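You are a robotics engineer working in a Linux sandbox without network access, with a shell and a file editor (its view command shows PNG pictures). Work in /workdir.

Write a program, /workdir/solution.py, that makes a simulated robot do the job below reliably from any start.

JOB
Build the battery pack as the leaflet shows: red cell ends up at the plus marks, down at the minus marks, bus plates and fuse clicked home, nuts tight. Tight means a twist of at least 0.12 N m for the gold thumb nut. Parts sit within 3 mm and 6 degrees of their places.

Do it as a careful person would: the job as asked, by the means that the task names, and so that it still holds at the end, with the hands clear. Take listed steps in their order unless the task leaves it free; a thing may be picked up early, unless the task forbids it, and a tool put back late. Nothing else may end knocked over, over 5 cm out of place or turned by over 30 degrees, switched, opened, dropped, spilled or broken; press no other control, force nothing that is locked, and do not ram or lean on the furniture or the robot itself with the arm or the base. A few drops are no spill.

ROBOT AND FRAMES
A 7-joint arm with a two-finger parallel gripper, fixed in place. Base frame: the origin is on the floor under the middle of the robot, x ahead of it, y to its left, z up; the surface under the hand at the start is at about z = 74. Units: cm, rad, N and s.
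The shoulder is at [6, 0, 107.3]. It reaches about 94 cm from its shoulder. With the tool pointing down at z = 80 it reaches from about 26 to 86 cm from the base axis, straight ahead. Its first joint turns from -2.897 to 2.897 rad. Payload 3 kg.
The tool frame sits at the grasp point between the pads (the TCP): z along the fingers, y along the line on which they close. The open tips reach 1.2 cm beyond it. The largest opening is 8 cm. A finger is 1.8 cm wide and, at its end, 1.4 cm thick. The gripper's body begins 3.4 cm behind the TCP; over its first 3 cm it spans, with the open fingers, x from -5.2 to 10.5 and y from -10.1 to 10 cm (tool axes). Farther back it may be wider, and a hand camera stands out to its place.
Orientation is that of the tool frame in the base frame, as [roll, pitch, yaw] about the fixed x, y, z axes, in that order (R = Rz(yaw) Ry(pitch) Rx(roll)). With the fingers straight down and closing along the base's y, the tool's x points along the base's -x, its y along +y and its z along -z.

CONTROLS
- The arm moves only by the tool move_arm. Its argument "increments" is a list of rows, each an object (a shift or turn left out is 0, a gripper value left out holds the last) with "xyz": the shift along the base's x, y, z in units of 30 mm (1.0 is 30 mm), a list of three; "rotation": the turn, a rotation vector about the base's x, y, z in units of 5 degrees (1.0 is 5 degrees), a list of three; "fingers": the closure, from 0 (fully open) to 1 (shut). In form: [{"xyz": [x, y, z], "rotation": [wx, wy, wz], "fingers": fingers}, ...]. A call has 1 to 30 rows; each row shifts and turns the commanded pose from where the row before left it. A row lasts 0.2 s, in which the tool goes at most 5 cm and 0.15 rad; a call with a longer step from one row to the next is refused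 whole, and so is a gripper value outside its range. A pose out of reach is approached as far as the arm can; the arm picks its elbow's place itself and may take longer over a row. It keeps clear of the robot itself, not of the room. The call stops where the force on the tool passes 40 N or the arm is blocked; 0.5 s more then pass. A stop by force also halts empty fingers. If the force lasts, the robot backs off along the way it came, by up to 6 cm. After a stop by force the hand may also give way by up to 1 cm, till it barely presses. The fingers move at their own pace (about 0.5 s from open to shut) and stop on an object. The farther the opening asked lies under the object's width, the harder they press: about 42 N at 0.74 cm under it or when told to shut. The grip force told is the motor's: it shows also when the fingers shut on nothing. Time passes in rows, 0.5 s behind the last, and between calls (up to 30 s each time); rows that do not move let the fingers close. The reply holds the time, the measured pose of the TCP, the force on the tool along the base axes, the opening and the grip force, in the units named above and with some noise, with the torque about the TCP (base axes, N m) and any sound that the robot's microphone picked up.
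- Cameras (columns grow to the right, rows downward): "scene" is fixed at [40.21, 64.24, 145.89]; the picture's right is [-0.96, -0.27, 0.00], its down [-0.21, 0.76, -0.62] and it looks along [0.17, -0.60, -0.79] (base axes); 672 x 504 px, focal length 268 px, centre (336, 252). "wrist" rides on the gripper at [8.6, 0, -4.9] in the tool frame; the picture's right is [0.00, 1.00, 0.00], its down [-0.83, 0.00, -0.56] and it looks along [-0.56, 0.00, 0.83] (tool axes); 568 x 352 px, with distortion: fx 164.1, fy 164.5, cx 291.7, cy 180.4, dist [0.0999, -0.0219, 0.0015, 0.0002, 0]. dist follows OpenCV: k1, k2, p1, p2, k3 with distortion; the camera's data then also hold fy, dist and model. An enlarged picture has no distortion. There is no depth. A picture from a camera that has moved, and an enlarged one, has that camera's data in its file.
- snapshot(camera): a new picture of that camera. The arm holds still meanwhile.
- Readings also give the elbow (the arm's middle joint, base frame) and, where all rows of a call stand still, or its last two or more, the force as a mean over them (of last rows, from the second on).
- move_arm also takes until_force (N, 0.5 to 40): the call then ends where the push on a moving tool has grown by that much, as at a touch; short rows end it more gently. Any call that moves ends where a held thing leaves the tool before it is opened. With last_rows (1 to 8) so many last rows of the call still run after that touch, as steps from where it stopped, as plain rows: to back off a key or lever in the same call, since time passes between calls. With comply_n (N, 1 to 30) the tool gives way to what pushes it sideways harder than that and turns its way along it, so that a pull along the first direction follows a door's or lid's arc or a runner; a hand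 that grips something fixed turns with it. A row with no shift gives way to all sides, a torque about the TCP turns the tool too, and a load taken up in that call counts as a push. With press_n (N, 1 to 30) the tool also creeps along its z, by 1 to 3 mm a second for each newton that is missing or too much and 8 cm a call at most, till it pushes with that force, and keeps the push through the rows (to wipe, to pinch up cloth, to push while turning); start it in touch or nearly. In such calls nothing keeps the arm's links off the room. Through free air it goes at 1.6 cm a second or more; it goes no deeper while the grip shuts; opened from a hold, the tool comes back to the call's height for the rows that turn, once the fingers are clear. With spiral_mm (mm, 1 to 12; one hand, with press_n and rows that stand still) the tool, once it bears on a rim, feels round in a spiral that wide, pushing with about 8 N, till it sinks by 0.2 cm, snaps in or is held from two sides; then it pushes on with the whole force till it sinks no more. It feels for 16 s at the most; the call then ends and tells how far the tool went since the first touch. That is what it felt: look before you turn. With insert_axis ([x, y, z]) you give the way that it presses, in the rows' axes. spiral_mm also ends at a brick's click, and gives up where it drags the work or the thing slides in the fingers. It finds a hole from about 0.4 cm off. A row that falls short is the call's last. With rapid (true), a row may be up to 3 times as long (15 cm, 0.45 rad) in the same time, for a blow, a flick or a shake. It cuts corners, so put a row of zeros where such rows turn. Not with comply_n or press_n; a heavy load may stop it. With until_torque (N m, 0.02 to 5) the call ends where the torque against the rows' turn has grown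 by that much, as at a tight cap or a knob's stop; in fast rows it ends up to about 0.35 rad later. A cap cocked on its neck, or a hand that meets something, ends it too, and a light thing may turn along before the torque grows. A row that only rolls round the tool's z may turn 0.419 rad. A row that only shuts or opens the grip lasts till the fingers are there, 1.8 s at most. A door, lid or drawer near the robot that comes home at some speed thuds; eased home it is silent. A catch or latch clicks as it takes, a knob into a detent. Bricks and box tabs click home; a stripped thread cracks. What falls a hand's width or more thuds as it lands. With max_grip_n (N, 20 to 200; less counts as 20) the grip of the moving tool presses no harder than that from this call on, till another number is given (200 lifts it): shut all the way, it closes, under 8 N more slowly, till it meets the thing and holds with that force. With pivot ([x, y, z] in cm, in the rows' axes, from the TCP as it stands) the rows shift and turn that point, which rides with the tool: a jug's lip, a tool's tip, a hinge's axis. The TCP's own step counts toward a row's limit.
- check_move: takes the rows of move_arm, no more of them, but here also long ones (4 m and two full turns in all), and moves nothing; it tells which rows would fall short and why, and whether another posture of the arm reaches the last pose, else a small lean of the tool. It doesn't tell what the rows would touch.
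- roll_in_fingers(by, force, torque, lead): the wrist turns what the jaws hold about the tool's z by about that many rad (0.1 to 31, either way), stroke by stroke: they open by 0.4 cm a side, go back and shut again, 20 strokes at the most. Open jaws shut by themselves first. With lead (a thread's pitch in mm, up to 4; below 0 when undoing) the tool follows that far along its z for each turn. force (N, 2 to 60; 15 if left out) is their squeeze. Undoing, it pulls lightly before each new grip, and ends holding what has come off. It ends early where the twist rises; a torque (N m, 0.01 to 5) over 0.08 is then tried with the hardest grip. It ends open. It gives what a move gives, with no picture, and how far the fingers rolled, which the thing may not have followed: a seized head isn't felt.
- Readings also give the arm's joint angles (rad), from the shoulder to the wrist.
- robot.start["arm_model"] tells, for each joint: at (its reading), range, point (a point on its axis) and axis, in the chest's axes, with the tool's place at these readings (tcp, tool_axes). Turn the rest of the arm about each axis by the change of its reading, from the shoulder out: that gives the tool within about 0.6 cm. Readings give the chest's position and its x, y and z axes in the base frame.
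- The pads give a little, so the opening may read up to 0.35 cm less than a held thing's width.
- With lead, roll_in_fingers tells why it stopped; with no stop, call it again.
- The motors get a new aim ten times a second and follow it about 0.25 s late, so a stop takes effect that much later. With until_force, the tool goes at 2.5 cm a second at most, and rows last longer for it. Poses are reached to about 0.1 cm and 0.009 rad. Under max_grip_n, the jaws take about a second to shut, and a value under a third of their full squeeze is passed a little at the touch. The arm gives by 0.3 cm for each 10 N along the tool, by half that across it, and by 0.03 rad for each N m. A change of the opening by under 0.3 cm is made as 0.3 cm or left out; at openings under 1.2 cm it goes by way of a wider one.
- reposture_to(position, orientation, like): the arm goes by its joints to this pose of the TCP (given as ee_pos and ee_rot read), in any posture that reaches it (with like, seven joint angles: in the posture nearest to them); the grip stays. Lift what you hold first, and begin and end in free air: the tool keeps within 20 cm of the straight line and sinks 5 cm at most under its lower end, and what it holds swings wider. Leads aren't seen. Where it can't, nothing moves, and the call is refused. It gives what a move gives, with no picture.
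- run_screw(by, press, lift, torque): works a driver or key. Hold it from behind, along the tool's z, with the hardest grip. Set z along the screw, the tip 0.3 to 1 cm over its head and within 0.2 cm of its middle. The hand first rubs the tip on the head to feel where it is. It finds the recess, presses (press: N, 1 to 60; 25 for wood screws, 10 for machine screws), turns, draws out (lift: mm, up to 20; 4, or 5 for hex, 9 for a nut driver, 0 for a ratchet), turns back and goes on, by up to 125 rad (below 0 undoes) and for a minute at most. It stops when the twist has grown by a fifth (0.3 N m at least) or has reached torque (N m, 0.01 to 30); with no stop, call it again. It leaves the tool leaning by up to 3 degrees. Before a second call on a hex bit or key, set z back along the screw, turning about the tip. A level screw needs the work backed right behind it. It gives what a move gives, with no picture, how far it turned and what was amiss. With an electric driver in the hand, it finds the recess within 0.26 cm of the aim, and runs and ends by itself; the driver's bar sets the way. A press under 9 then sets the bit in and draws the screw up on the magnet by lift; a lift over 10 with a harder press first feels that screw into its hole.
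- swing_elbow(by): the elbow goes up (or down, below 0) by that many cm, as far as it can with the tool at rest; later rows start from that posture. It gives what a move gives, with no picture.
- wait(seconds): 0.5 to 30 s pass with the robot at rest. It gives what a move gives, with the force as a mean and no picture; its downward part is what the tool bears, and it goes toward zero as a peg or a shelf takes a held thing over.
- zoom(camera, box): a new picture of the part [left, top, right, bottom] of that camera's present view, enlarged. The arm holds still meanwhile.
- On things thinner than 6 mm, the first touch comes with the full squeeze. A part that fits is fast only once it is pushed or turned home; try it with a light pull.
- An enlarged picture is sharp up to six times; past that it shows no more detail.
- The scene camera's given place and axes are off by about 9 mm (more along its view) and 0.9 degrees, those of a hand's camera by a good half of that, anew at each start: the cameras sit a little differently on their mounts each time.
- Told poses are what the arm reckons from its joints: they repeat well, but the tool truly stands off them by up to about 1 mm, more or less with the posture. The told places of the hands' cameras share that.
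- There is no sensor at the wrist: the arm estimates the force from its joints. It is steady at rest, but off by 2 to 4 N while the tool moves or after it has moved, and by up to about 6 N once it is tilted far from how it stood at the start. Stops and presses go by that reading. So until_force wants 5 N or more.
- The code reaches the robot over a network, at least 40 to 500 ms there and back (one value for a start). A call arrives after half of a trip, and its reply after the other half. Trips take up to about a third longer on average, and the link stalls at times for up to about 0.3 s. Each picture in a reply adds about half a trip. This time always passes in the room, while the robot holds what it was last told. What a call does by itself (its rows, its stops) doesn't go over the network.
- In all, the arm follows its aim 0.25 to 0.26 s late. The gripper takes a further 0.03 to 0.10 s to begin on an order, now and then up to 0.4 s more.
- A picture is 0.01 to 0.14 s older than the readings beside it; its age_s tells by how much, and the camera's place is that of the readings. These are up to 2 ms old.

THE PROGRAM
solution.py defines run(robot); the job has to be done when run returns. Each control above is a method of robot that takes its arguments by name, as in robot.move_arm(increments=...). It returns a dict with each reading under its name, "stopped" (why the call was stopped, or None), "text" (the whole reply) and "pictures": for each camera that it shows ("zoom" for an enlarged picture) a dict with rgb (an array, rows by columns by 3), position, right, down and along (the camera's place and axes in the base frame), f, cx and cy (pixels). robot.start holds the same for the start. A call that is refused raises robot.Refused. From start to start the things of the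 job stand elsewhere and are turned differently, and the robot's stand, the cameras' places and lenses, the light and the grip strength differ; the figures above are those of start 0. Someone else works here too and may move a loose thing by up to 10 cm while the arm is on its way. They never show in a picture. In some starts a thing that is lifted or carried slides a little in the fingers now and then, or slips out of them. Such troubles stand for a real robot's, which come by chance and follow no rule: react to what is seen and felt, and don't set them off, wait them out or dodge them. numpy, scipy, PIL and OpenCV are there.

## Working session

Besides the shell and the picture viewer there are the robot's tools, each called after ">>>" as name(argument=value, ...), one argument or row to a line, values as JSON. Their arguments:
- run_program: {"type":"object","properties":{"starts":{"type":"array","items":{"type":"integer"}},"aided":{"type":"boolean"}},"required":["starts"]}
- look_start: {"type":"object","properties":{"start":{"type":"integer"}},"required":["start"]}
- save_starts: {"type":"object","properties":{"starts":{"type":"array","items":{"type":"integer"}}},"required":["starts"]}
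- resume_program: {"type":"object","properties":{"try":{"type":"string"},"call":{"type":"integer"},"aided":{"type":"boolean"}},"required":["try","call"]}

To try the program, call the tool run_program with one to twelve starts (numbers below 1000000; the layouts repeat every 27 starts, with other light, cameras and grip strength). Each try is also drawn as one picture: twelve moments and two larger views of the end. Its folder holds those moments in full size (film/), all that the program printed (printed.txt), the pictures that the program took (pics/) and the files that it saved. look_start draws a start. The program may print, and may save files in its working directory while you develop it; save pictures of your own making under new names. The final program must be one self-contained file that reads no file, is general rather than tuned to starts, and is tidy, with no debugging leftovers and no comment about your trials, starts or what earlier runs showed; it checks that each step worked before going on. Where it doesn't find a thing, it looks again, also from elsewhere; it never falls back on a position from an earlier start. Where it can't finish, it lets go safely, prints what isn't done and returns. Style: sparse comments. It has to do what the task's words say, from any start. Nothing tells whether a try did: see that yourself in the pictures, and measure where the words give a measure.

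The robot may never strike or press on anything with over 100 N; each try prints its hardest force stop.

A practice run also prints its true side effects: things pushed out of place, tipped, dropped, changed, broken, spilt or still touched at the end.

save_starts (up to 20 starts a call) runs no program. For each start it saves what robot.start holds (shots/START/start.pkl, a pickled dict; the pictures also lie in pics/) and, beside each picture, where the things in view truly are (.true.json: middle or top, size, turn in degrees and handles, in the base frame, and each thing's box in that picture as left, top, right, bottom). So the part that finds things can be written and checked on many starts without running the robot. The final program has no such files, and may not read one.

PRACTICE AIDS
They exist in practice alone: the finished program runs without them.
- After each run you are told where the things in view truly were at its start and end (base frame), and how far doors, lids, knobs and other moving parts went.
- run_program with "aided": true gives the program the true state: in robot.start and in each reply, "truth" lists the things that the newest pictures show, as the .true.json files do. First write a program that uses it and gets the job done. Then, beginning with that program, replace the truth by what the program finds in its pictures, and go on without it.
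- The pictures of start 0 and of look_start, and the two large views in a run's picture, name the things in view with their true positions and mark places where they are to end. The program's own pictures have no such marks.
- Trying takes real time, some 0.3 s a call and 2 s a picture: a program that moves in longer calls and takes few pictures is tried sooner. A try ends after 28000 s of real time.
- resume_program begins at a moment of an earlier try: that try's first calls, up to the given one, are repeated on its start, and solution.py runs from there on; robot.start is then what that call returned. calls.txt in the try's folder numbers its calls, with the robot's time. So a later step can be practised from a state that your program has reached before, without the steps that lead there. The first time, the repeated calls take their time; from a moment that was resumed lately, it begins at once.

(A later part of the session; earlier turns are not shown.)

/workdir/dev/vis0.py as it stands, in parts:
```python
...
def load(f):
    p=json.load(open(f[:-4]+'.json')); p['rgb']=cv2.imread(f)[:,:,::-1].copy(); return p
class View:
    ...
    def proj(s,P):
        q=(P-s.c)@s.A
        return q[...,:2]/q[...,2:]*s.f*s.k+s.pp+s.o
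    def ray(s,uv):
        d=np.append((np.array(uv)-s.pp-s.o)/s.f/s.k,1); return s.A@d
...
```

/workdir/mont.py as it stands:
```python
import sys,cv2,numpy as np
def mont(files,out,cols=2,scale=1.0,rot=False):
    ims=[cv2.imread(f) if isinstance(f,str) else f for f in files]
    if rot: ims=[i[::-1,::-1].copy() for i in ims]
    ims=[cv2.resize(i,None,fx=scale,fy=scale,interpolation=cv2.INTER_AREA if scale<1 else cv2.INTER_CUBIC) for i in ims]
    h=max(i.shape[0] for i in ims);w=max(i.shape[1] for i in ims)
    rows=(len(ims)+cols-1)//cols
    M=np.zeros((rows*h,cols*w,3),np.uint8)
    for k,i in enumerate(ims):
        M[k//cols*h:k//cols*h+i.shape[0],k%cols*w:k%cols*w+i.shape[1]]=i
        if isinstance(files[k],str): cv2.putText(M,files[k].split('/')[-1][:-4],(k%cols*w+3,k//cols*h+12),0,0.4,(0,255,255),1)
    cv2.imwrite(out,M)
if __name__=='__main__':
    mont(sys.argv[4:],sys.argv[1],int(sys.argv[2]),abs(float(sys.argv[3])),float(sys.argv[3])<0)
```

View /workdir/pics/m.png

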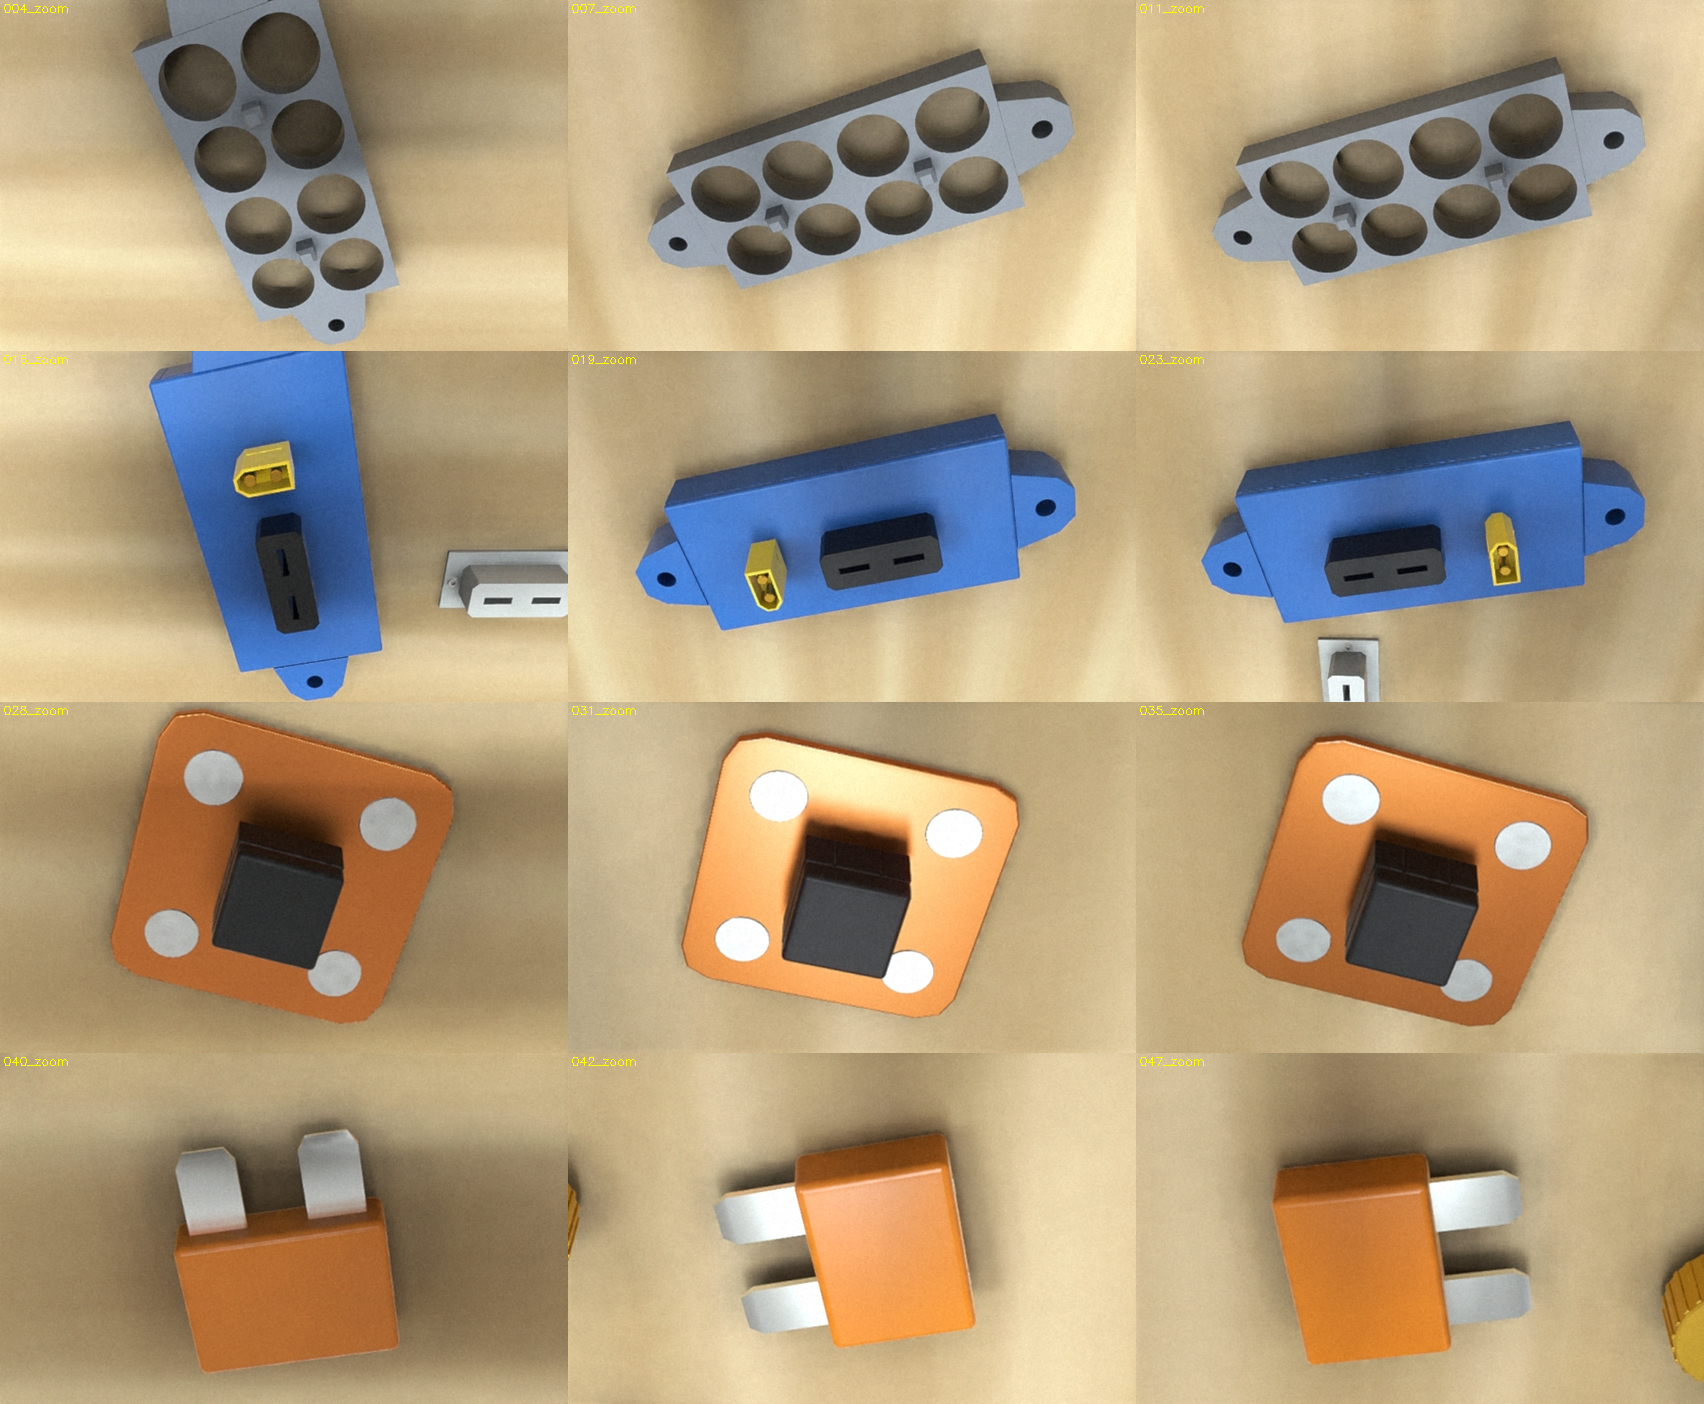

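View /workdir/pics/m2.png

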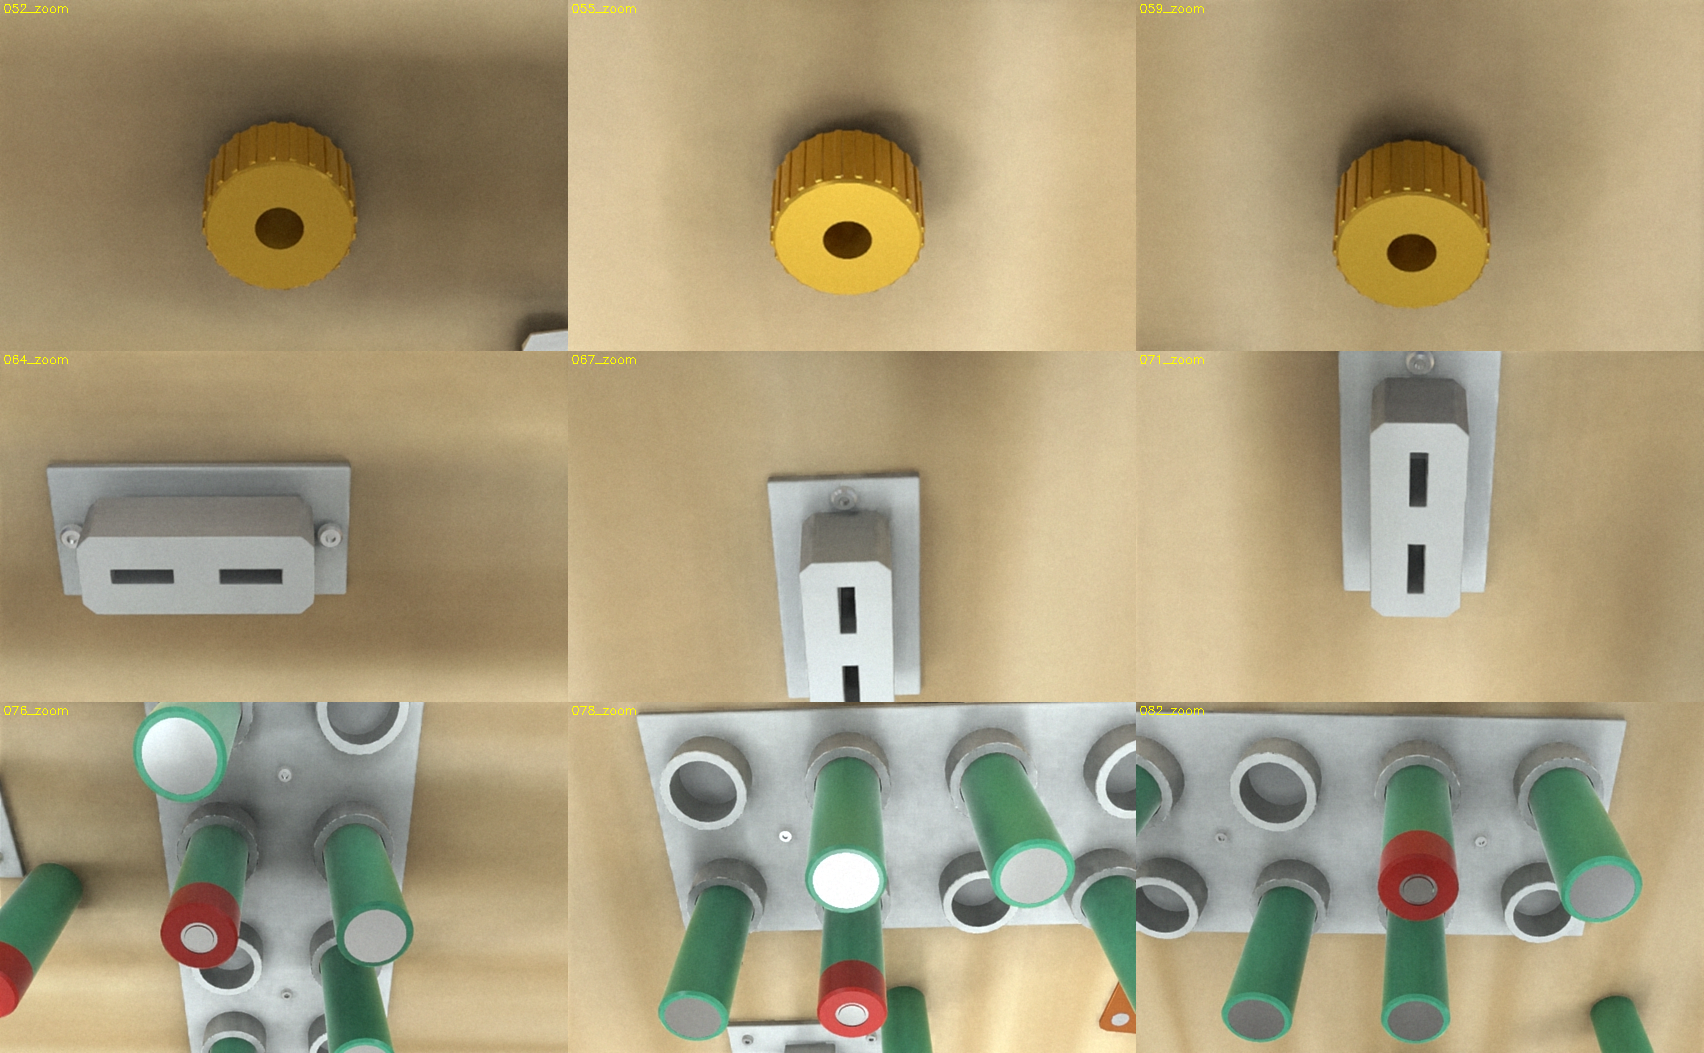

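View /workdir/pics/m3.png

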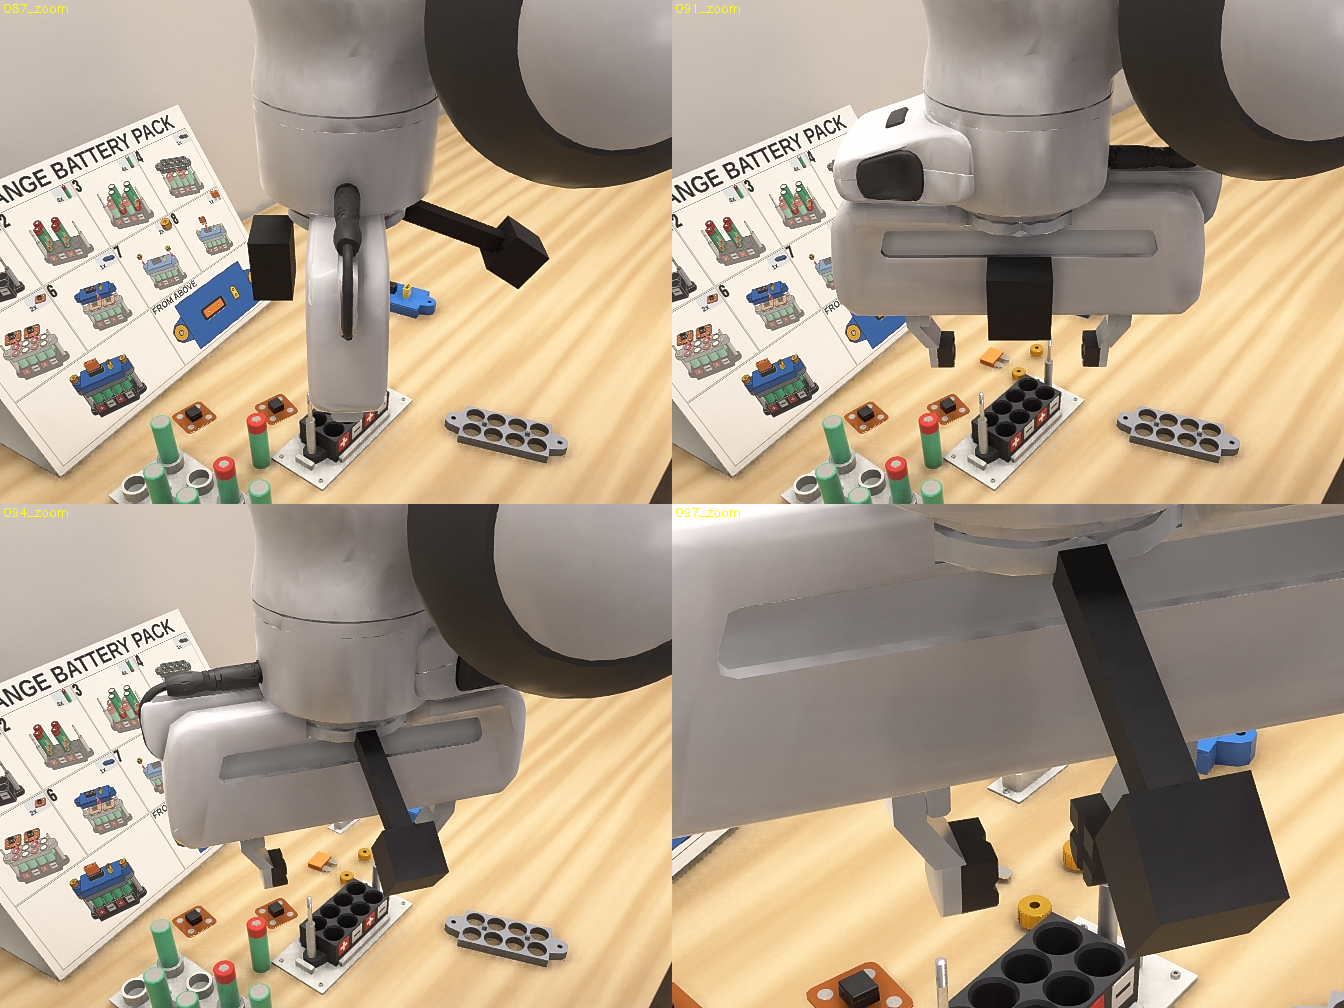

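```bash
cd /workdir/dev; cat > tri2.py <<'E'
from vis0 import *
np.set_printoptions(suppress=True)
D='../runs/006_start1/pics/'
m=np.array([0.094,-0.381,0.8925,-0.0044,0.0039,0.0045])
def tri(ns,row,pts,frame=None,name=''):
    A=0;b=0;vs=[]
    for i,(n,uv) in enumerate(zip(ns,pts)):
        if uv is None: continue
        v=View(load(D+f'{n:03d}_zoom.png'),m); uv=np.array(uv)-[568*i,351*row]; d=v.ray(uv);d/=np.linalg.norm(d)
        M=np.eye(3)-np.outer(d,d);A=A+M;b=b+M@v.c;vs.append((v,uv))
    P=np.linalg.solve(A,b); e=max(np.linalg.norm(v.proj(P)-uv) for v,uv in vs)
    Q=P
    if frame: Q=Ro.from_rotvec([0,0,-np.radians(frame[2])]).apply(P-[frame[0],frame[1],74])
    print(name,Q.round(2),round(e,1)); return P
s=(4,7,11);F=(40.23,-3.42,19)
tri(s,0,[(336,325),(1042,129),(1242,237)],F,'sp hole+')
tri(s,0,[None,(678,243),(1613,140)],F,'sp hole-')
tri(s,0,[(399,285),(986,66),(1305,286)],F,'corner')
tri(s,0,[(258,322),(1025,205),(1236,166)],F,'corner')
tri(s,0,[(132,51),(742,289),(1562,74)],F,'corner')
tri(s,0,[(254,118),(778,227),(1496,183)],F,'peg')
tri(s,0,[(307,260),(927,179),(1345,223)],F,'peg')
s=(16,19,23);F=(67.03,-18.6,-169)
tri(s,1,[(315,682),(1045,508),(1232,569)],F,'lid hole-')
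tri(s,1,[None,(666,579),(1615,516)],F,'lid hole+')
tri(s,1,[(382,650),(1004,437),(1284,622)],F,'corner')
tri(s,1,[(241,671),(1020,577),(1236,496)],F,'corner')
tri(s,1,[(150,385),(722,630),(1581,445)],F,'corner')
tri(s,1,[(295,607),(909,559),(1359,577)],F,'slot')
tri(s,1,[(284,562),(854,569),(1413,568)],F,'slot')
tri(s,1,[(293,489),(752,576),(1519,583)],F,'plug corner')
tri(s,1,[(292,466),(777,573),(1494,585)],F,'plug corner')
s=(28,31,35);F=(64.83,9.7,-106)
tri(s,2,[(213,777),(742,939),(1522,845)],F,'dot')
tri(s,2,[(388,824),(778,796),(1465,980)],F,'dot')
tri(s,2,[(171,933),(907,971),(1351,799)],F,'dot')
tri(s,2,[(238,853),(783,957),(1477,892)],F,'knob')
tri(s,2,[(342,879),(805,865),(1446,985)],F,'knob')
tri(s,2,[(213,941),(885,976),(1374,866)],F,'knob')
s=(40,42,47);F=(66.03,-1.2,99)
tri(s,3,[(203,1372),(975,1326),(1275,1199)],F,'fuse top corner')
tri(s,3,[(399,1346),(947,1166),(1309,1363)],F,'fuse top corner')
tri(s,3,[(176,1254),(837,1346),(1428,1184)],F,'fuse low corner')
tri(s,3,[(385,1230),(798,1186),(1450,1350)],F,'fuse low corner')
tri(s,3,[(203,1150),(746,1311),(1521,1195)],F,'blade tip')
tri(s,3,[(326,1132),(718,1217),(1531,1295)],F,'blade tip')
s=(52,55,59)
tri(s,0,[(279,228),(847,240),(1411,253)],None,'nut')
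s=(64,67,71)
tri(s,1,[(142,576),(851,686),(1418,480)],None,'stand slot')
tri(s,1,[(251,576),(847,610),(1415,569)],None,'stand slot')
s=(76,78,82)
tri(s,2,[(198,937),(852,1014),(1417,889)],None,'red top')
tri(s,2,[(377,935),(845,881),(1415,1020)],None,'green top')
tri(s,2,[(363,714),(702,791),(1541,913)],None,'ring')
D='../runs/005_start1/pics/'
E
python3 tri2.py; cat > tri3.py <<'E'
from vis0 import *
np.set_printoptions(suppress=True)
D='../runs/006_start1/pics/'
def tri(obs,name):
    A=0;b=0;vs=[]
    for n,uv in obs.items():
        v=View(load(D+f'{n:03d}_zoom.png')); yaw={87:.66,91:2.23,94:-.61,97:-.61}[n]
        R=(Ro.from_rotvec([0,0,yaw])*Ro.from_euler('xyz',[np.pi,0,np.pi])).as_matrix()
        v.c=R.T@(v.c+0-[42,25,105]);v.A=R.T@v.A
        uv=np.array(uv)-{87:(0,0),91:(672,0),94:(0,504),97:(672,504)}[n]
        d=v.ray(uv);d/=np.linalg.norm(d)
        M=np.eye(3)-np.outer(d,d);A=A+M;b=b+M@v.c;vs.append((v,uv))
    P=np.linalg.solve(A,b); e=max(np.linalg.norm(v.proj(P)-uv) for v,uv in vs);print(name,P.round(2),round(e,1))
tri({91:(950,367),94:(390,881)},'?')
tri({87:(252,300),91:(990,340)},'box low outer a')
tri({87:(252,300),91:(1051,340)},'box low outer b')
tri({87:(247,243),91:(987,281)},'box up outer a')
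tri({87:(247,243),91:(1053,281)},'box up outer b')
tri({87:(521,289),94:(388,893)},'cam low a')
tri({87:(550,259),94:(386,862)},'cam out a')
E
python3 tri3.py
```

```text
sp hole+ [ 6.2  -0.01  1.24] 0.3
sp hole- [-6.2   0.04  1.24] 0.4
corner [5.09 2.62 1.33] 1.3
corner [ 5.11 -2.65  1.25] 1.3
corner [-5.13 -2.59  1.27] 1.7
peg [-2.48 -0.    1.96] 2.2
peg [2.5 0.  2. ] 2.8
lid hole- [-6.2   0.05  1.84] 0.9
lid hole+ [6.21 0.08 1.82] 0.7
corner [-5.21 -2.58  1.76] 0.7
corner [-5.22  2.66  1.73] 2.2
corner [5.2  2.68 1.79] 1.9
slot [-1.83  0.03  3.13] 2.0
slot [-0.16  0.06  3.1 ] 1.6
plug corner [ 2.67 -0.68  3.73] 13.0
plug corner [ 2.33 -0.66  3.28] 16.2
dot [ 1.27 -1.27  0.27] 1.3
dot [-1.22 -1.27  0.28] 0.8
dot [1.28 1.22 0.26] 1.1
knob [ 0.81 -0.7   1.11] 4.3
knob [-0.73 -0.75  1.16] 4.1
knob [0.79 0.74 1.08] 3.9
fuse top corner [-1.44 -1.64  0.88] 3.0
fuse top corner [ 1.41 -1.66  0.92] 2.9
fuse low corner [-1.41  0.38  0.92] 4.5
fuse low corner [1.45 0.32 0.95] 4.2
blade tip [-0.81  1.61  0.52] 1.8
blade tip [0.88 1.6  0.53] 3.0
nut [62.54 -5.76 75.29] 1.3
stand slot [ 69.66 -11.2   75.53] 2.4
stand slot [69.66 -9.54 75.54] 2.5
red top [58.24 23.79 81.42] 1.1
green top [58.22 28.63 81.44] 1.3
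ring [53.5  28.62 75.92] 4.2
? [ 0.9  -3.62  2.18] 4.8
box low outer a [-4.75 -0.63 -4.02] 10.5
box low outer b [-4.8   2.09 -4.98] 6.0
box up outer a [-4.76 -0.74 -7.74] 10.1
box up outer b [-4.71  2.09 -8.52] 6.2
cam low a [10.22  0.78 -5.52] 7.3
cam out a [11.13  1.39 -8.  ] 12.0
```

```bash
cd /workdir; cat > base.py <<'E'
import numpy as np, cv2, pickle
from scipy.spatial.transform import Rotation as Ro
DOWN=Ro.from_euler('xyz',[np.pi,0,np.pi])
def ori(yaw,lean=0): return Ro.from_rotvec([0,0,yaw])*Ro.from_rotvec([0,lean,0])*DOWN
class B:
    def __init__(s,robot):
        s.r=robot; s.st=robot.start
    def log(s,tag=''):
        t=s.st; extra=[l for l in t['text'].split('\n') if l.split(':')[0] not in ('t','ee_pos','ee_rot','force','mean force','torque','gripper_width','grasp_force','joint angles','elbow','chest position','chest axes',"joints allow a turn about the tool's z of")]
        print(tag,t['t'],t['ee_pos'],t['ee_rot'],'F',t['force'],'w',t['gripper_width'],t['grasp_force'],extra)
    @property
    def p(s): return np.array(s.st['ee_pos'])
    @property
    def R(s): return Ro.from_euler('xyz',s.st['ee_rot'])
    def goto(s,p,R=None,step=4,**k):
        p=np.array(p,float); R=R or s.R
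        rv=(R*s.R.inv()).as_rotvec(); d=p-s.p
        n=int(max(np.linalg.norm(d)/step,np.linalg.norm(rv)/0.12))+1
        rows=[{'xyz':list(d/n/3),'rotation':list(np.degrees(rv)/5/n)} for _ in range(n)]
        for i in range(0,n,30):
            s.st=s.r.move_arm(increments=rows[i:i+30],**k)
            if s.st['stopped']: break
        return s.st
    def grip(s,w,**k):
        s.st=s.r.move_arm(increments=[{'fingers':1-w/8}],**k)
    def cam(s):
        R=s.R.as_matrix()
        return s.p+R@[8.6,0,-4.9], R@np.array([[0,1,0],[-.8275,0,-.5615],[-.5615,0,.8275]]).T
    def zoom_at(s,P,rad):
        c,A=s.cam(); v=A.T@(np.array(P)-c)
        u=291.7+164.1*v[0]/v[2]; w=180.4+164.1*v[1]/v[2]; r=164.1*rad/v[2]
        box=[max(0,u-r*1.6),max(0,w-r),min(568,u+r*1.6),min(352,w+r)]
        return s.r.zoom(camera='wrist',box=[int(b) for b in box])
    def scene_zoom(s,P,rad):
        c=s.r.start0 if hasattr(s.r,'zzz') and False else SC; d=np.array(P)-c['position']
        z=d@c['along'];u=c['cx']+c['f']*(d@c['right'])/z;v=c['cy']+c['f']*(d@c['down'])/z;r=c['f']*rad/z
        return s.r.zoom(camera='scene',box=[int(u-r*4/3),max(0,int(v-r)),int(u+r*4/3),int(v+r)])
SC={'position': np.array([ 22.6 ,  49.22, 130.08]), 'right': np.array([-0.7889, -0.6145,  0.    ]), 'down': np.array([-0.392 ,  0.5032, -0.7701]), 'along': np.array([ 0.4733, -0.6075, -0.6379]),'f':285.8,'cx':336,'cy':252}
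def HP(x,y,z): return np.array([55.93+y,7.10-x,z])
E
sed -i 's/c=s.r.start0 if hasattr(s.r,.zzz.) and False else SC/c=SC/' base.py
cat base.py > solution.py; cat >> solution.py <<'E'
def run(robot):
    b=B(robot)
    b.goto([48,7,92],DOWN); b.log('go'); print(b.st.keys())
    for i in range(2):
        b.st=robot.move_arm(increments=[{}]); b.log('zero')
    for i in range(4):
        b.st=robot.move_arm(increments=[{'xyz':[0.01,0.01,0]}]); b.log('+.03')
    for i in range(3):
        b.st=robot.move_arm(increments=[{'xyz':[-0.01,-0.01,0]}]); b.log('-.03')
    for i in range(3):
        b.goto([48,7,92],DOWN); b.log('fix')
    b.grip(0); b.log('shut')
    b.goto([47,12,92]);b.goto([47,12,76.2]); b.log()
    b.goto([47,12,74.5],step=0.1,until_force=6); b.log('touch')
    b.st=robot.wait(seconds=1); b.log('wait')
    for i in range(4):
        b.st=robot.move_arm(increments=[{'xyz':[0,0,0.015]},{},{}]); b.log('up')
    b.goto([47,12,92]); b.grip(3.6)
    cells=[((58.23,23.79,81.4),(-3.75,1.25),0,0),((60.33,17.1,81.0),(-3.75,-1.25),0.1,0),((48.93,35.48,81.0),(1.25,1.25),0,0.15),((58.23,39.88,81.0),(1.25,-1.25),0.2,0)]
    for (x,y,z),(hx,hy),ex,ey in cells:
        b.goto([x,y,92],DOWN); b.goto([x,y,z-0.3],DOWN,until_force=10); b.log('at cell')
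        b.grip(0); b.log('grip')
        b.goto([x,y,93],DOWN); b.log('lift'); b.zoom_at(b.p+[0,0,-3],4)
        b.goto(HP(hx+ex,hy+ey,93),DOWN); b.goto(HP(hx+ex,hy+ey,85.2),DOWN); b.goto(HP(hx+ex,hy+ey,85.2),DOWN);b.log('over'); b.zoom_at(b.p+[0,0,-5],4)
        b.goto(HP(hx+ex,hy+ey,81.0),DOWN,step=0.25,until_force=10); b.log('in')
        b.grip(3.4); b.log('open')
        b.goto(HP(hx,hy,92)); 
    b.zoom_at(HP(0,0,80),6)
E
```

```text
(no output)
```

>>> run_program(
  starts=[1],
)

```text
start 1: the program ran to its end; ended at 117 s after 73 calls; force stops 0; side effects: none; picture: runs/007_start1/film.png
truly, at the start (base frame, cm): lithium cell middle [49.0, 35.4, 77.5], turned -12.0 degrees; lithium cell middle [58.3, 23.7, 77.9], turned 90.0 degrees; lithium cell middle [58.3, 28.5, 77.9], turned 90.0 degrees; lithium cell middle [53.5, 23.7, 77.9], turned 90.0 degrees; lithium cell middle [58.3, 39.8, 77.5], turned 49.0 degrees; lithium cell middle [60.4, 17.0, 77.5], turned 157.0 degrees; lithium cell middle [63.1, 28.5, 77.9], turned 90.0 degrees; lithium cell middle [67.9, 23.7, 77.9], turned 90.0 degrees; grey cell spacer middle [40.3, -3.5, 75.0], turned 19.0 degrees; blue pack lid middle [67.1, -18.7, 75.7], turned -169.0 degrees; copper bus plate middle [71.9, 16.8, 74.6], turned -99.0 degrees; copper bus plate middle [64.9, 9.6, 74.6], turned -106.0 degrees; gold thumb nut middle [61.5, -0.5, 74.6], turned -31.0 degrees; gold thumb nut middle [62.6, -5.9, 74.6], turned -175.0 degrees; orange fuse middle [66.1, -1.3, 74.4], turned 99.0 degrees; cell holder middle [56.0, 7.0, 79.4], turned -90.0 degrees
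truly, at the end (base frame, cm): lithium cell middle [49.0, 35.7, 77.5], turned -10.0 degrees; lithium cell middle [57.3, 10.8, 78.4], turned 90.0 degrees; lithium cell middle [58.3, 28.5, 77.9], turned 90.0 degrees; lithium cell middle [53.5, 23.7, 77.9], turned 90.0 degrees; lithium cell middle [58.3, 39.2, 77.5], turned 55.0 degrees; lithium cell middle [54.8, 10.8, 78.4], turned 156.0 degrees; lithium cell middle [63.1, 28.5, 77.9], turned 90.0 degrees; lithium cell middle [67.9, 23.7, 77.9], turned 90.0 degrees; grey cell spacer middle [40.3, -3.5, 75.0], turned 19.0 degrees; blue pack lid middle [67.1, -18.7, 75.7], turned -169.0 degrees; copper bus plate middle [71.9, 16.8, 74.6], turned -99.0 degrees; copper bus plate middle [64.9, 9.6, 74.6], turned -106.0 degrees; gold thumb nut middle [61.5, -0.5, 74.6], turned -31.0 degrees; gold thumb nut middle [62.6, -5.9, 74.6], turned -175.0 degrees; orange fuse middle [66.1, -1.3, 74.4], turned 99.0 degrees; cell holder middle [56.0, 7.1, 79.4], turned -90.0 degrees
1.9, -1.4] w 3.6 0.1 []
grip 39.8 [58.15, 23.77, 81.09] [3.14, 0.0, -3.133] F [-0.3, 2.2, -1.3] w 2.05 28.9 []
lift 41.1 [58.26, 23.75, 93.05] [3.14, -0.002, 3.14] F [1.1, 0.3, -4.3] w 2.03 29.1 []
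over 45.5 [57.19, 10.88, 85.2] [3.14, 0.0, 3.14] F [1.2, 0.4, -1.0] w 2.03 28.9 []
in 49.7 [57.17, 10.9, 81.81] [3.138, -0.002, 3.14] F [0.5, 1.6, 1.5] w 2.03 29.5 ["stopped in row 16: the force on the tool changed by as much as was asked; the commanded pose now lies on the row's line, as far along as the tool got"]
open 50.9 [57.16, 10.91, 81.81] [3.138, -0.002, 3.14] F [1.0, 1.5, 1.9] w 3.44 0.0 []
at cell 58.6 [60.29, 17.07, 80.68] [3.14, 0.0, 3.138] F [0.3, 1.0, -1.0] w 3.44 0.0 []
grip 59.7 [60.29, 17.08, 80.7] [3.14, 0.0, -3.136] F [0.1, 1.2, -0.7] w 2.03 29.5 []
lift 61.3 [60.27, 17.11, 92.97] [3.14, 0.001, 3.138] F [1.3, 1.0, -2.3] w 2.03 29.2 []
over 65.1 [54.68, 10.79, 85.16] [3.141, 0.0, -3.135] F [0.5, 3.0, -1.2] w 2.03 28.9 []
in 69.7 [54.71, 10.77, 81.81] [3.136, 0.003, 3.14] F [-0.5, 1.1, -1.1] w 2.03 28.7 ["stopped in row 17: the force on the tool changed by as much as was asked; the commanded pose now lies on the row's line, as far along as the tool got"]
open 70.8 [54.62, 10.72, 81.8] [-3.142, -0.004, 3.14] F [0.6, 0.6, -1.1] w 3.44 0.0 []
at cell 79.6 [48.98, 35.51, 80.72] [3.137, 0.004, 3.14] F [0.5, 0.1, -0.3] w 3.44 0.1 []
grip 80.7 [48.98, 35.5, 80.74] [3.136, 0.003, -3.135] F [0.1, -1.2, 0.1] w 2.03 28.6 []
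lift 81.9 [48.92, 35.48, 89.55] [3.136, 0.004, 3.14] F [-0.3, 1.1, -0.1] w 0.0 19.9 ['stopped in row 3: the held thing left the tool; the commanded pose is now the measured one']
over 86.7 [57.3, 5.87, 85.14] [-3.133, 0.002, -3.136] F [-0.1, 2.1, 0.6] w 0.0 20.2 []
in 91.2 [57.35, 5.84, 81.09] [3.138, 0.002, 3.138] F [1.2, 3.5, 1.4] w 0.0 20.2 []
open 92.4 [57.35, 5.84, 81.08] [3.138, 0.002, 3.138] F [1.1, 3.5, 1.5] w 3.4 0.0 []
at cell 101.5 [58.18, 39.82, 80.75] [-3.142, 0.0, -3.139] F [-0.2, 0.8, -0.9] w 3.4 0.0 []
grip 102.7 [58.18, 39.8, 80.75] [-3.14, 0.0, -3.139] F [-0.3, 0.4, -1.0] w 2.03 29.2 []
lift 104.3 [58.22, 39.85, 91.68] [3.14, 0.004, 3.134] F [0.0, 1.0, -0.7] w 0.0 23.2 ['stopped in row 4: the held thing left the tool; the commanded pose is now the measured one']
over 109.5 [54.65, 5.59, 85.12] [3.141, -0.003, -3.136] F [-1.6, 0.3, -0.1] w 0.0 23.0 []
in 114.0 [54.7, 5.59, 81.08] [3.142, 0.009, 3.138] F [0.5, 0.4, -0.7] w 0.0 22.3 []
open 115.2 [54.69, 5.62, 81.08] [3.142, 0.009, 3.138] F [0.4, 0.4, -1.1] w 3.4 0.1 []
```

```bash
cd /workdir; d=$(ls -d runs/* | tail -1); cat $d/printed.txt | head -32; cd $d/pics; F=($(ls *zoom.png)); echo ${F[@]}; python3 /workdir/mont.py /workdir/pics/m.png 3 0.8 ${F[@]:0:12}
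```

```text
go 2.4 [47.98, 6.98, 92.02] [-3.141, 0.0, 3.141] F [-2.1, 1.7, 0.3] w 7.99 0.2 []
dict_keys(['stopped', 'text', 't', 'ee_pos', 'ee_rot', 'force', 'torque', 'gripper_width', 'grasp_force', 'joint angles', 'elbow', "joints allow a turn about the tool's z of", 'chest position', 'chest axes', 'pictures'])
zero 3.4 [47.97, 6.98, 92.01] [-3.141, 0.0, 3.141] F [-1.9, 1.8, 0.1] w 7.99 0.2 []
zero 4.3 [47.97, 6.98, 92.02] [-3.141, 0.0, 3.141] F [-2.0, 1.8, 0.2] w 7.99 0.1 []
+.03 5.2 [47.97, 6.98, 92.01] [-3.141, 0.0, 3.141] F [-1.9, 1.9, 0.2] w 7.99 0.0 []
+.03 6.2 [48.07, 6.98, 92.03] [-3.141, 0.0, 3.141] F [-1.9, 1.8, 0.7] w 7.99 0.1 []
+.03 7.2 [48.14, 7.08, 92.04] [-3.141, 0.0, -3.14] F [-1.8, 1.3, 0.5] w 7.99 0.0 []
+.03 8.1 [48.14, 7.07, 92.04] [-3.141, 0.0, -3.14] F [-1.8, 1.3, 0.5] w 7.99 0.0 []
-.03 9.1 [48.14, 7.07, 92.04] [-3.141, 0.0, -3.14] F [-1.9, 1.2, 0.8] w 7.99 0.1 []
-.03 10.0 [48.07, 6.98, 92.04] [-3.141, 0.0, -3.14] F [-2.1, 1.6, 0.7] w 7.99 0.1 []
-.03 11.0 [48.07, 6.98, 92.03] [-3.141, 0.0, -3.14] F [-2.2, 1.8, 0.5] w 7.99 0.0 []
fix 11.9 [48.07, 6.98, 92.03] [-3.141, 0.0, -3.14] F [-2.2, 1.6, 0.5] w 7.99 0.1 []
fix 12.8 [47.9, 7.0, 91.95] [-3.141, 0.0, -3.14] F [-1.7, 1.4, -0.2] w 7.99 0.1 []
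fix 13.8 [47.98, 7.07, 92.03] [3.142, 0.0, 3.133] F [-0.6, 1.2, -1.0] w 7.99 0.0 []
shut 15.2 [47.99, 7.07, 92.03] [3.142, 0.0, 3.133] F [-0.6, 1.3, -0.9] w 0.0 22.1 []
 18.1 [47.03, 11.92, 76.25] [3.142, 0.0, 3.135] F [-0.6, 1.7, -0.5] w 0.0 22.6 []
touch 21.6 [47.05, 11.94, 75.22] [3.142, 0.0, 3.133] F [-0.6, 1.3, -0.1] w 0.0 22.1 ["stopped in row 14: the force on the tool changed by as much as was asked; the commanded pose now lies on the row's line, as far along as the tool got"]
wait 23.3 [47.05, 11.94, 75.22] [3.142, 0.0, 3.133] F [-0.4, 1.2, -0.5] w 0.0 22.3 []
up 24.7 [47.05, 11.94, 75.22] [3.142, 0.0, 3.133] F [-0.4, 1.3, -0.4] w 0.0 22.1 []
up 26.0 [47.07, 11.95, 75.32] [3.142, 0.0, 3.133] F [-0.3, 1.0, -0.4] w 0.0 22.6 []
up 27.3 [47.07, 11.95, 75.32] [3.142, 0.0, 3.133] F [-0.2, 0.9, -0.4] w 0.0 22.7 []
up 28.7 [47.07, 11.95, 75.32] [3.142, 0.0, 3.133] F [-0.2, 1.1, -0.3] w 0.0 22.7 []
at cell 38.6 [58.15, 23.77, 81.08] [3.14, 0.0, -3.133] F [-0.4, 1.9, -1.4] w 3.6 0.1 []
grip 39.8 [58.15, 23.77, 81.09] [3.14, 0.0, -3.133] F [-0.3, 2.2, -1.3] w 2.05 28.9 []
lift 41.1 [58.26, 23.75, 93.05] [3.14, -0.002, 3.14] F [1.1, 0.3, -4.3] w 2.03 29.1 []
over 45.5 [57.19, 10.88, 85.2] [3.14, 0.0, 3.14] F [1.2, 0.4, -1.0] w 2.03 28.9 []
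in 49.7 [57.17, 10.9, 81.81] [3.138, -0.002, 3.14] F [0.5, 1.6, 1.5] w 2.03 29.5 ["stopped in row 16: the force on the tool changed by as much as was asked; the commanded pose now lies on the row's line, as far along as the tool got"]
open 50.9 [57.16, 10.91, 81.81] [3.138, -0.002, 3.14] F [1.0, 1.5, 1.9] w 3.44 0.0 []
at cell 58.6 [60.29, 17.07, 80.68] [3.14, 0.0, 3.138] F [0.3, 1.0, -1.0] w 3.44 0.0 []
grip 59.7 [60.29, 17.08, 80.7] [3.14, 0.0, -3.136] F [0.1, 1.2, -0.7] w 2.03 29.5 []
lift 61.3 [60.27, 17.11, 92.97] [3.14, 0.001, 3.138] F [1.3, 1.0, -2.3] w 2.03 29.2 []
over 65.1 [54.68, 10.79, 85.16] [3.141, 0.0, -3.135] F [0.5, 3.0, -1.2] w 2.03 28.9 []
036_zoom.png 041_zoom.png 051_zoom.png 056_zoom.png 066_zoom.png 071_zoom.png 082_zoom.png 087_zoom.png 092_zoom.png
```

View /workdir/pics/m.png

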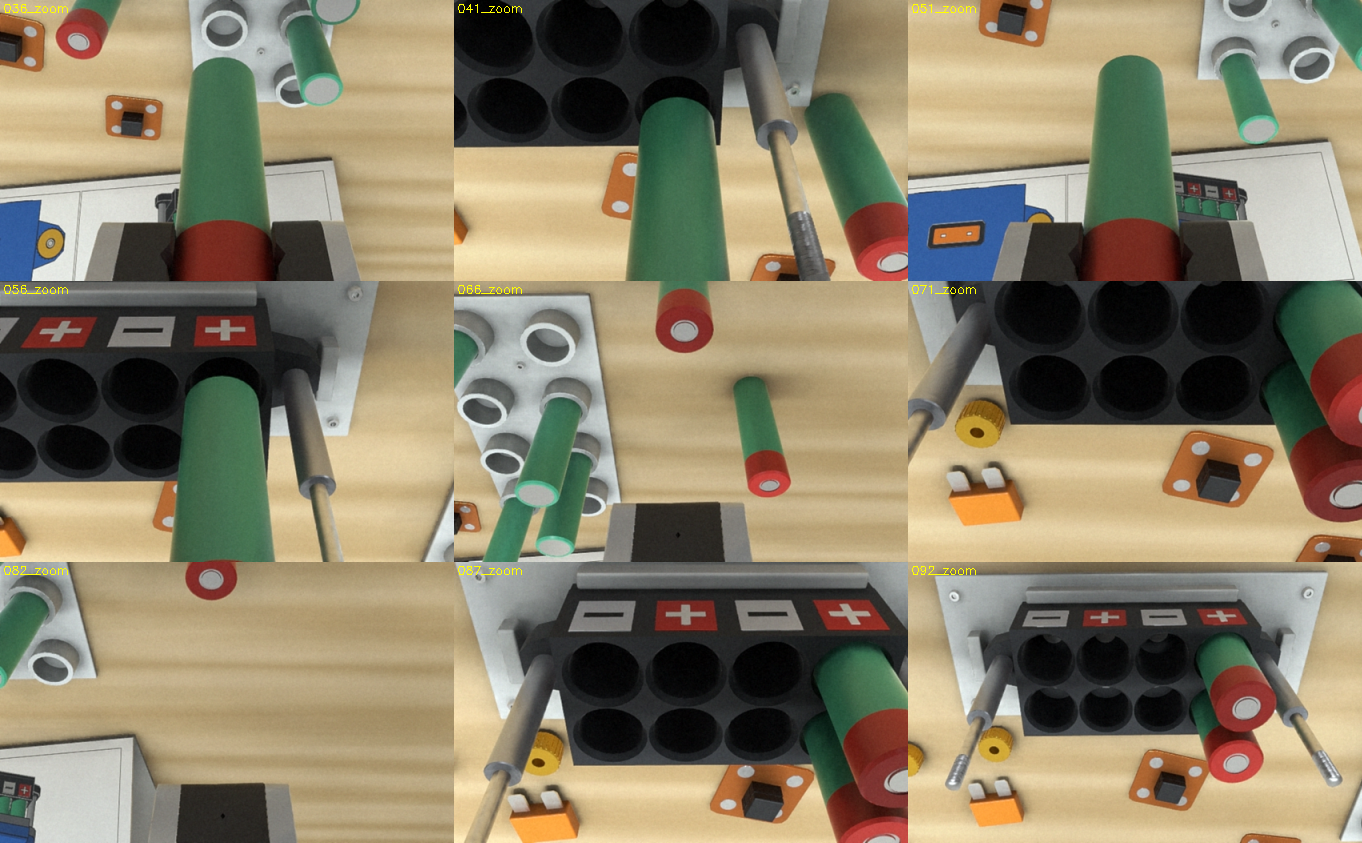

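```bash
cd /workdir; python3 - <<'E'
s=open('base.py').read()
s=s.replace("s.r=robot; s.st=robot.start","s.r=robot; s.st=robot.start; s.cp=s.p; s.cR=s.R")
s=s.replace("""R=R or s.R
        rv=(R*s.R.inv()).as_rotvec(); d=p-s.p""","""R=R or s.cR
        rv=(R*s.cR.inv()).as_rotvec(); d=p-s.cp""")
s=s.replace("""            if s.st['stopped']: break
        return s.st""","""            if s.st['stopped']: break
        if s.st['stopped']:
            if 'line' in s.st['stopped']:
                u=d/np.linalg.norm(d); s.cp=s.cp+u*((s.p-s.cp)@u)
            else: s.cp,s.cR=s.p,s.R
        else: s.cp,s.cR=p,R
        return s.st""")
open('base.py','w').write(s)
E
cat base.py > solution.py; cat >> solution.py <<'E'
def run(robot):
    b=B(robot); np.set_printoptions(suppress=True,precision=3,linewidth=200)
    def e(tag): print(tag,(b.p-b.cp).round(2),((b.R*b.cR.inv()).as_rotvec()*1000).round(0),np.int32(np.round(np.array(b.st['joint angles'])*1000)))
    b.goto([50,10,92],DOWN); e('go')
    for i in range(14):
        b.goto(b.cp+[0.025,0.025,0]); e('step')
    rng=np.random.default_rng(0)
    for i in range(8):
        b.goto([50,10,92]+rng.normal(size=3)*3); b.goto([50,10,92]); e('back')
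    for i in range(6):
        b.goto([50,10,92]+rng.normal(size=3)*.3); b.goto([50,10,92]); e('back small')
    for i in range(6):
        b.goto(b.cp+[0,0,-0.5]); e('down')
    b.st=robot.move_arm(increments=[{},{},{},{},{},{}]); e('rest')
    b.grip(3.6)
    for x,y,z in [(48.93,35.48,81.0),(58.23,39.88,81.0),(60.33,17.1,81.0),(48.93,35.48,81.0),(58.23,39.88,81.0)]:
        b.goto([x,y,92],DOWN); b.goto([x,y,z-0.3],DOWN,until_force=10); e('at')
        b.grip(0); b.log('grip')
        b.goto([x,y,84],DOWN,step=0.7); b.log('lift');b.goto([x,y,93],DOWN); b.log('lift')
        b.goto([x,y,z],DOWN);b.goto([x,y,z-1],DOWN,step=.1,until_force=6); b.log('down'); b.grip(3.6); b.goto([x,y,92])
E
```

```text
(no output)
```

>>> run_program(
  starts=[1],
)

```text
start 1: the program ran to its end; ended at 144 s after 96 calls; force stops 0; side effects: none; picture: runs/008_start1/film.png
truly, at the start (base frame, cm): lithium cell middle [49.0, 35.4, 77.5], turned -12.0 degrees; lithium cell middle [58.3, 23.7, 77.9], turned 90.0 degrees; lithium cell middle [58.3, 28.5, 77.9], turned 90.0 degrees; lithium cell middle [53.5, 23.7, 77.9], turned 90.0 degrees; lithium cell middle [58.3, 39.8, 77.5], turned 49.0 degrees; lithium cell middle [60.4, 17.0, 77.5], turned 157.0 degrees; lithium cell middle [63.1, 28.5, 77.9], turned 90.0 degrees; lithium cell middle [67.9, 23.7, 77.9], turned 90.0 degrees; grey cell spacer middle [40.3, -3.5, 75.0], turned 19.0 degrees; blue pack lid middle [67.1, -18.7, 75.7], turned -169.0 degrees; copper bus plate middle [71.9, 16.8, 74.6], turned -99.0 degrees; copper bus plate middle [64.9, 9.6, 74.6], turned -106.0 degrees; gold thumb nut middle [61.5, -0.5, 74.6], turned -31.0 degrees; gold thumb nut middle [62.6, -5.9, 74.6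], turned -175.0 degrees; orange fuse middle [66.1, -1.3, 74.4], turned 99.0 degrees; cell holder middle [56.0, 7.0, 79.4], turned -90.0 degrees
truly, at the end (base frame, cm): lithium cell middle [49.1, 35.4, 77.5], turned -12.0 degrees; lithium cell middle [58.3, 23.7, 77.9], turned 90.0 degrees; lithium cell middle [58.3, 28.5, 77.9], turned 90.0 degrees; lithium cell middle [53.5, 23.7, 77.9], turned 90.0 degrees; lithium cell middle [59.4, 45.6, 75.1], turned -9.0 degrees; lithium cell middle [60.4, 17.0, 77.5], turned 151.0 degrees; lithium cell middle [63.1, 28.5, 77.9], turned 90.0 degrees; lithium cell middle [67.9, 23.7, 77.9], turned 90.0 degrees; grey cell spacer middle [40.3, -3.5, 75.0], turned 19.0 degrees; blue pack lid middle [67.1, -18.7, 75.7], turned -169.0 degrees; copper bus plate middle [71.9, 16.8, 74.6], turned -99.0 degrees; copper bus plate middle [64.9, 9.6, 74.6], turned -106.0 degrees; gold thumb nut middle [61.5, -0.5, 74.6], turned -31.0 degrees; gold thumb nut middle [62.6, -5.9, 74.6], turned -175.0 degrees; orange fuse middle [66.1, -1.3, 74.4], turned 99.0 degrees; black lead plug middle [50.6, 61.3, 74.5], turned -90.0 degrees
02, -3.14] F [0.0, 1.8, -1.4] w 2.03 28.8 []
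down 70.1 [48.89, 35.48, 80.77] [3.142, 0.0, -3.14] F [-0.5, 1.3, -1.4] w 2.03 28.3 ["stopped in row 5: the force on the tool changed by as much as was asked; the commanded pose now lies on the row's line, as far along as the tool got"]
at [-0.1   0.    0.02] [2. 0. 2.] [ 471  703  195 1777 -201  681  775]
grip 80.5 [58.13, 39.88, 80.73] [3.14, 0.0, -3.14] F [-1.4, 0.9, -0.1] w 2.03 28.6 []
lift 82.2 [58.15, 39.86, 83.93] [3.142, 0.0, -3.14] F [0.2, 2.0, -2.1] w 2.03 29.3 []
lift 83.6 [58.07, 39.85, 92.98] [3.142, -0.002, -3.14] F [0.4, 1.1, -0.7] w 2.03 29.1 []
down 87.7 [58.24, 39.91, 80.74] [3.14, 0.0, -3.14] F [-1.0, 0.6, -1.2] w 2.03 29.2 ["stopped in row 9: the force on the tool changed by as much as was asked; the commanded pose now lies on the row's line, as far along as the tool got"]
at [-0.04  0.   -0.06] [2. 0. 2.] [ 188  504  110 2138 -108  504  377]
grip 98.7 [60.28, 17.1, 80.66] [3.14, 0.0, -3.14] F [-0.3, 2.0, 1.3] w 2.05 28.9 []
lift 100.4 [60.22, 17.07, 83.93] [3.14, 0.0, -3.14] F [0.4, 2.0, -1.6] w 2.03 29.5 []
lift 101.7 [60.21, 17.11, 92.95] [3.14, 0.0, -3.14] F [0.3, 2.5, -2.6] w 2.03 28.3 []
down 105.4 [60.3, 17.09, 80.71] [3.14, 0.0, -3.14] F [-0.3, 0.2, -0.2] w 2.03 28.4 ["stopped in row 7: the force on the tool changed by as much as was asked; the commanded pose now lies on the row's line, as far along as the tool got"]
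at [-0.04  0.02 -0.11] [2. 0. 2.] [ 473  489  202 2182 -199  489  829]
grip 116.3 [48.88, 35.48, 80.61] [3.141, 0.0, -3.14] F [1.0, 1.5, 0.1] w 2.03 28.4 []
lift 118.3 [48.84, 35.46, 83.94] [3.14, 0.0, -3.14] F [-1.3, 1.9, -1.4] w 2.03 29.1 []
lift 119.7 [48.86, 35.38, 92.97] [3.141, -0.002, -3.14] F [-0.7, 1.3, -2.5] w 2.03 28.8 []
down 123.7 [48.85, 35.43, 80.62] [3.14, 0.0, -3.14] F [0.9, 1.4, 0.6] w 2.03 29.1 ["stopped in row 8: the force on the tool changed by as much as was asked; the commanded pose now lies on the row's line, as far along as the tool got"]
at [-0.1   0.01 -0.01] [2. 0. 2.] [ 480  703  185 1777 -188  679  768]
grip 134.0 [58.12, 39.88, 80.69] [-3.142, 0.0, -3.14] F [-0.7, 1.4, -0.6] w 2.03 28.6 []
lift 135.7 [58.18, 39.83, 83.95] [-3.142, -0.002, -3.14] F [0.5, -0.9, 1.0] w 2.03 29.2 []
lift 136.9 [58.16, 39.83, 92.98] [3.14, 0.002, -3.14] F [1.3, -0.3, 0.7] w 0.0 20.6 ['stopped in row 3: the held thing left the tool; the commanded pose is now the measured one']
down 141.4 [58.23, 39.85, 80.05] [-3.142, 0.0, -3.14] F [0.1, 0.9, -0.8] w 0.0 21.0 []
```

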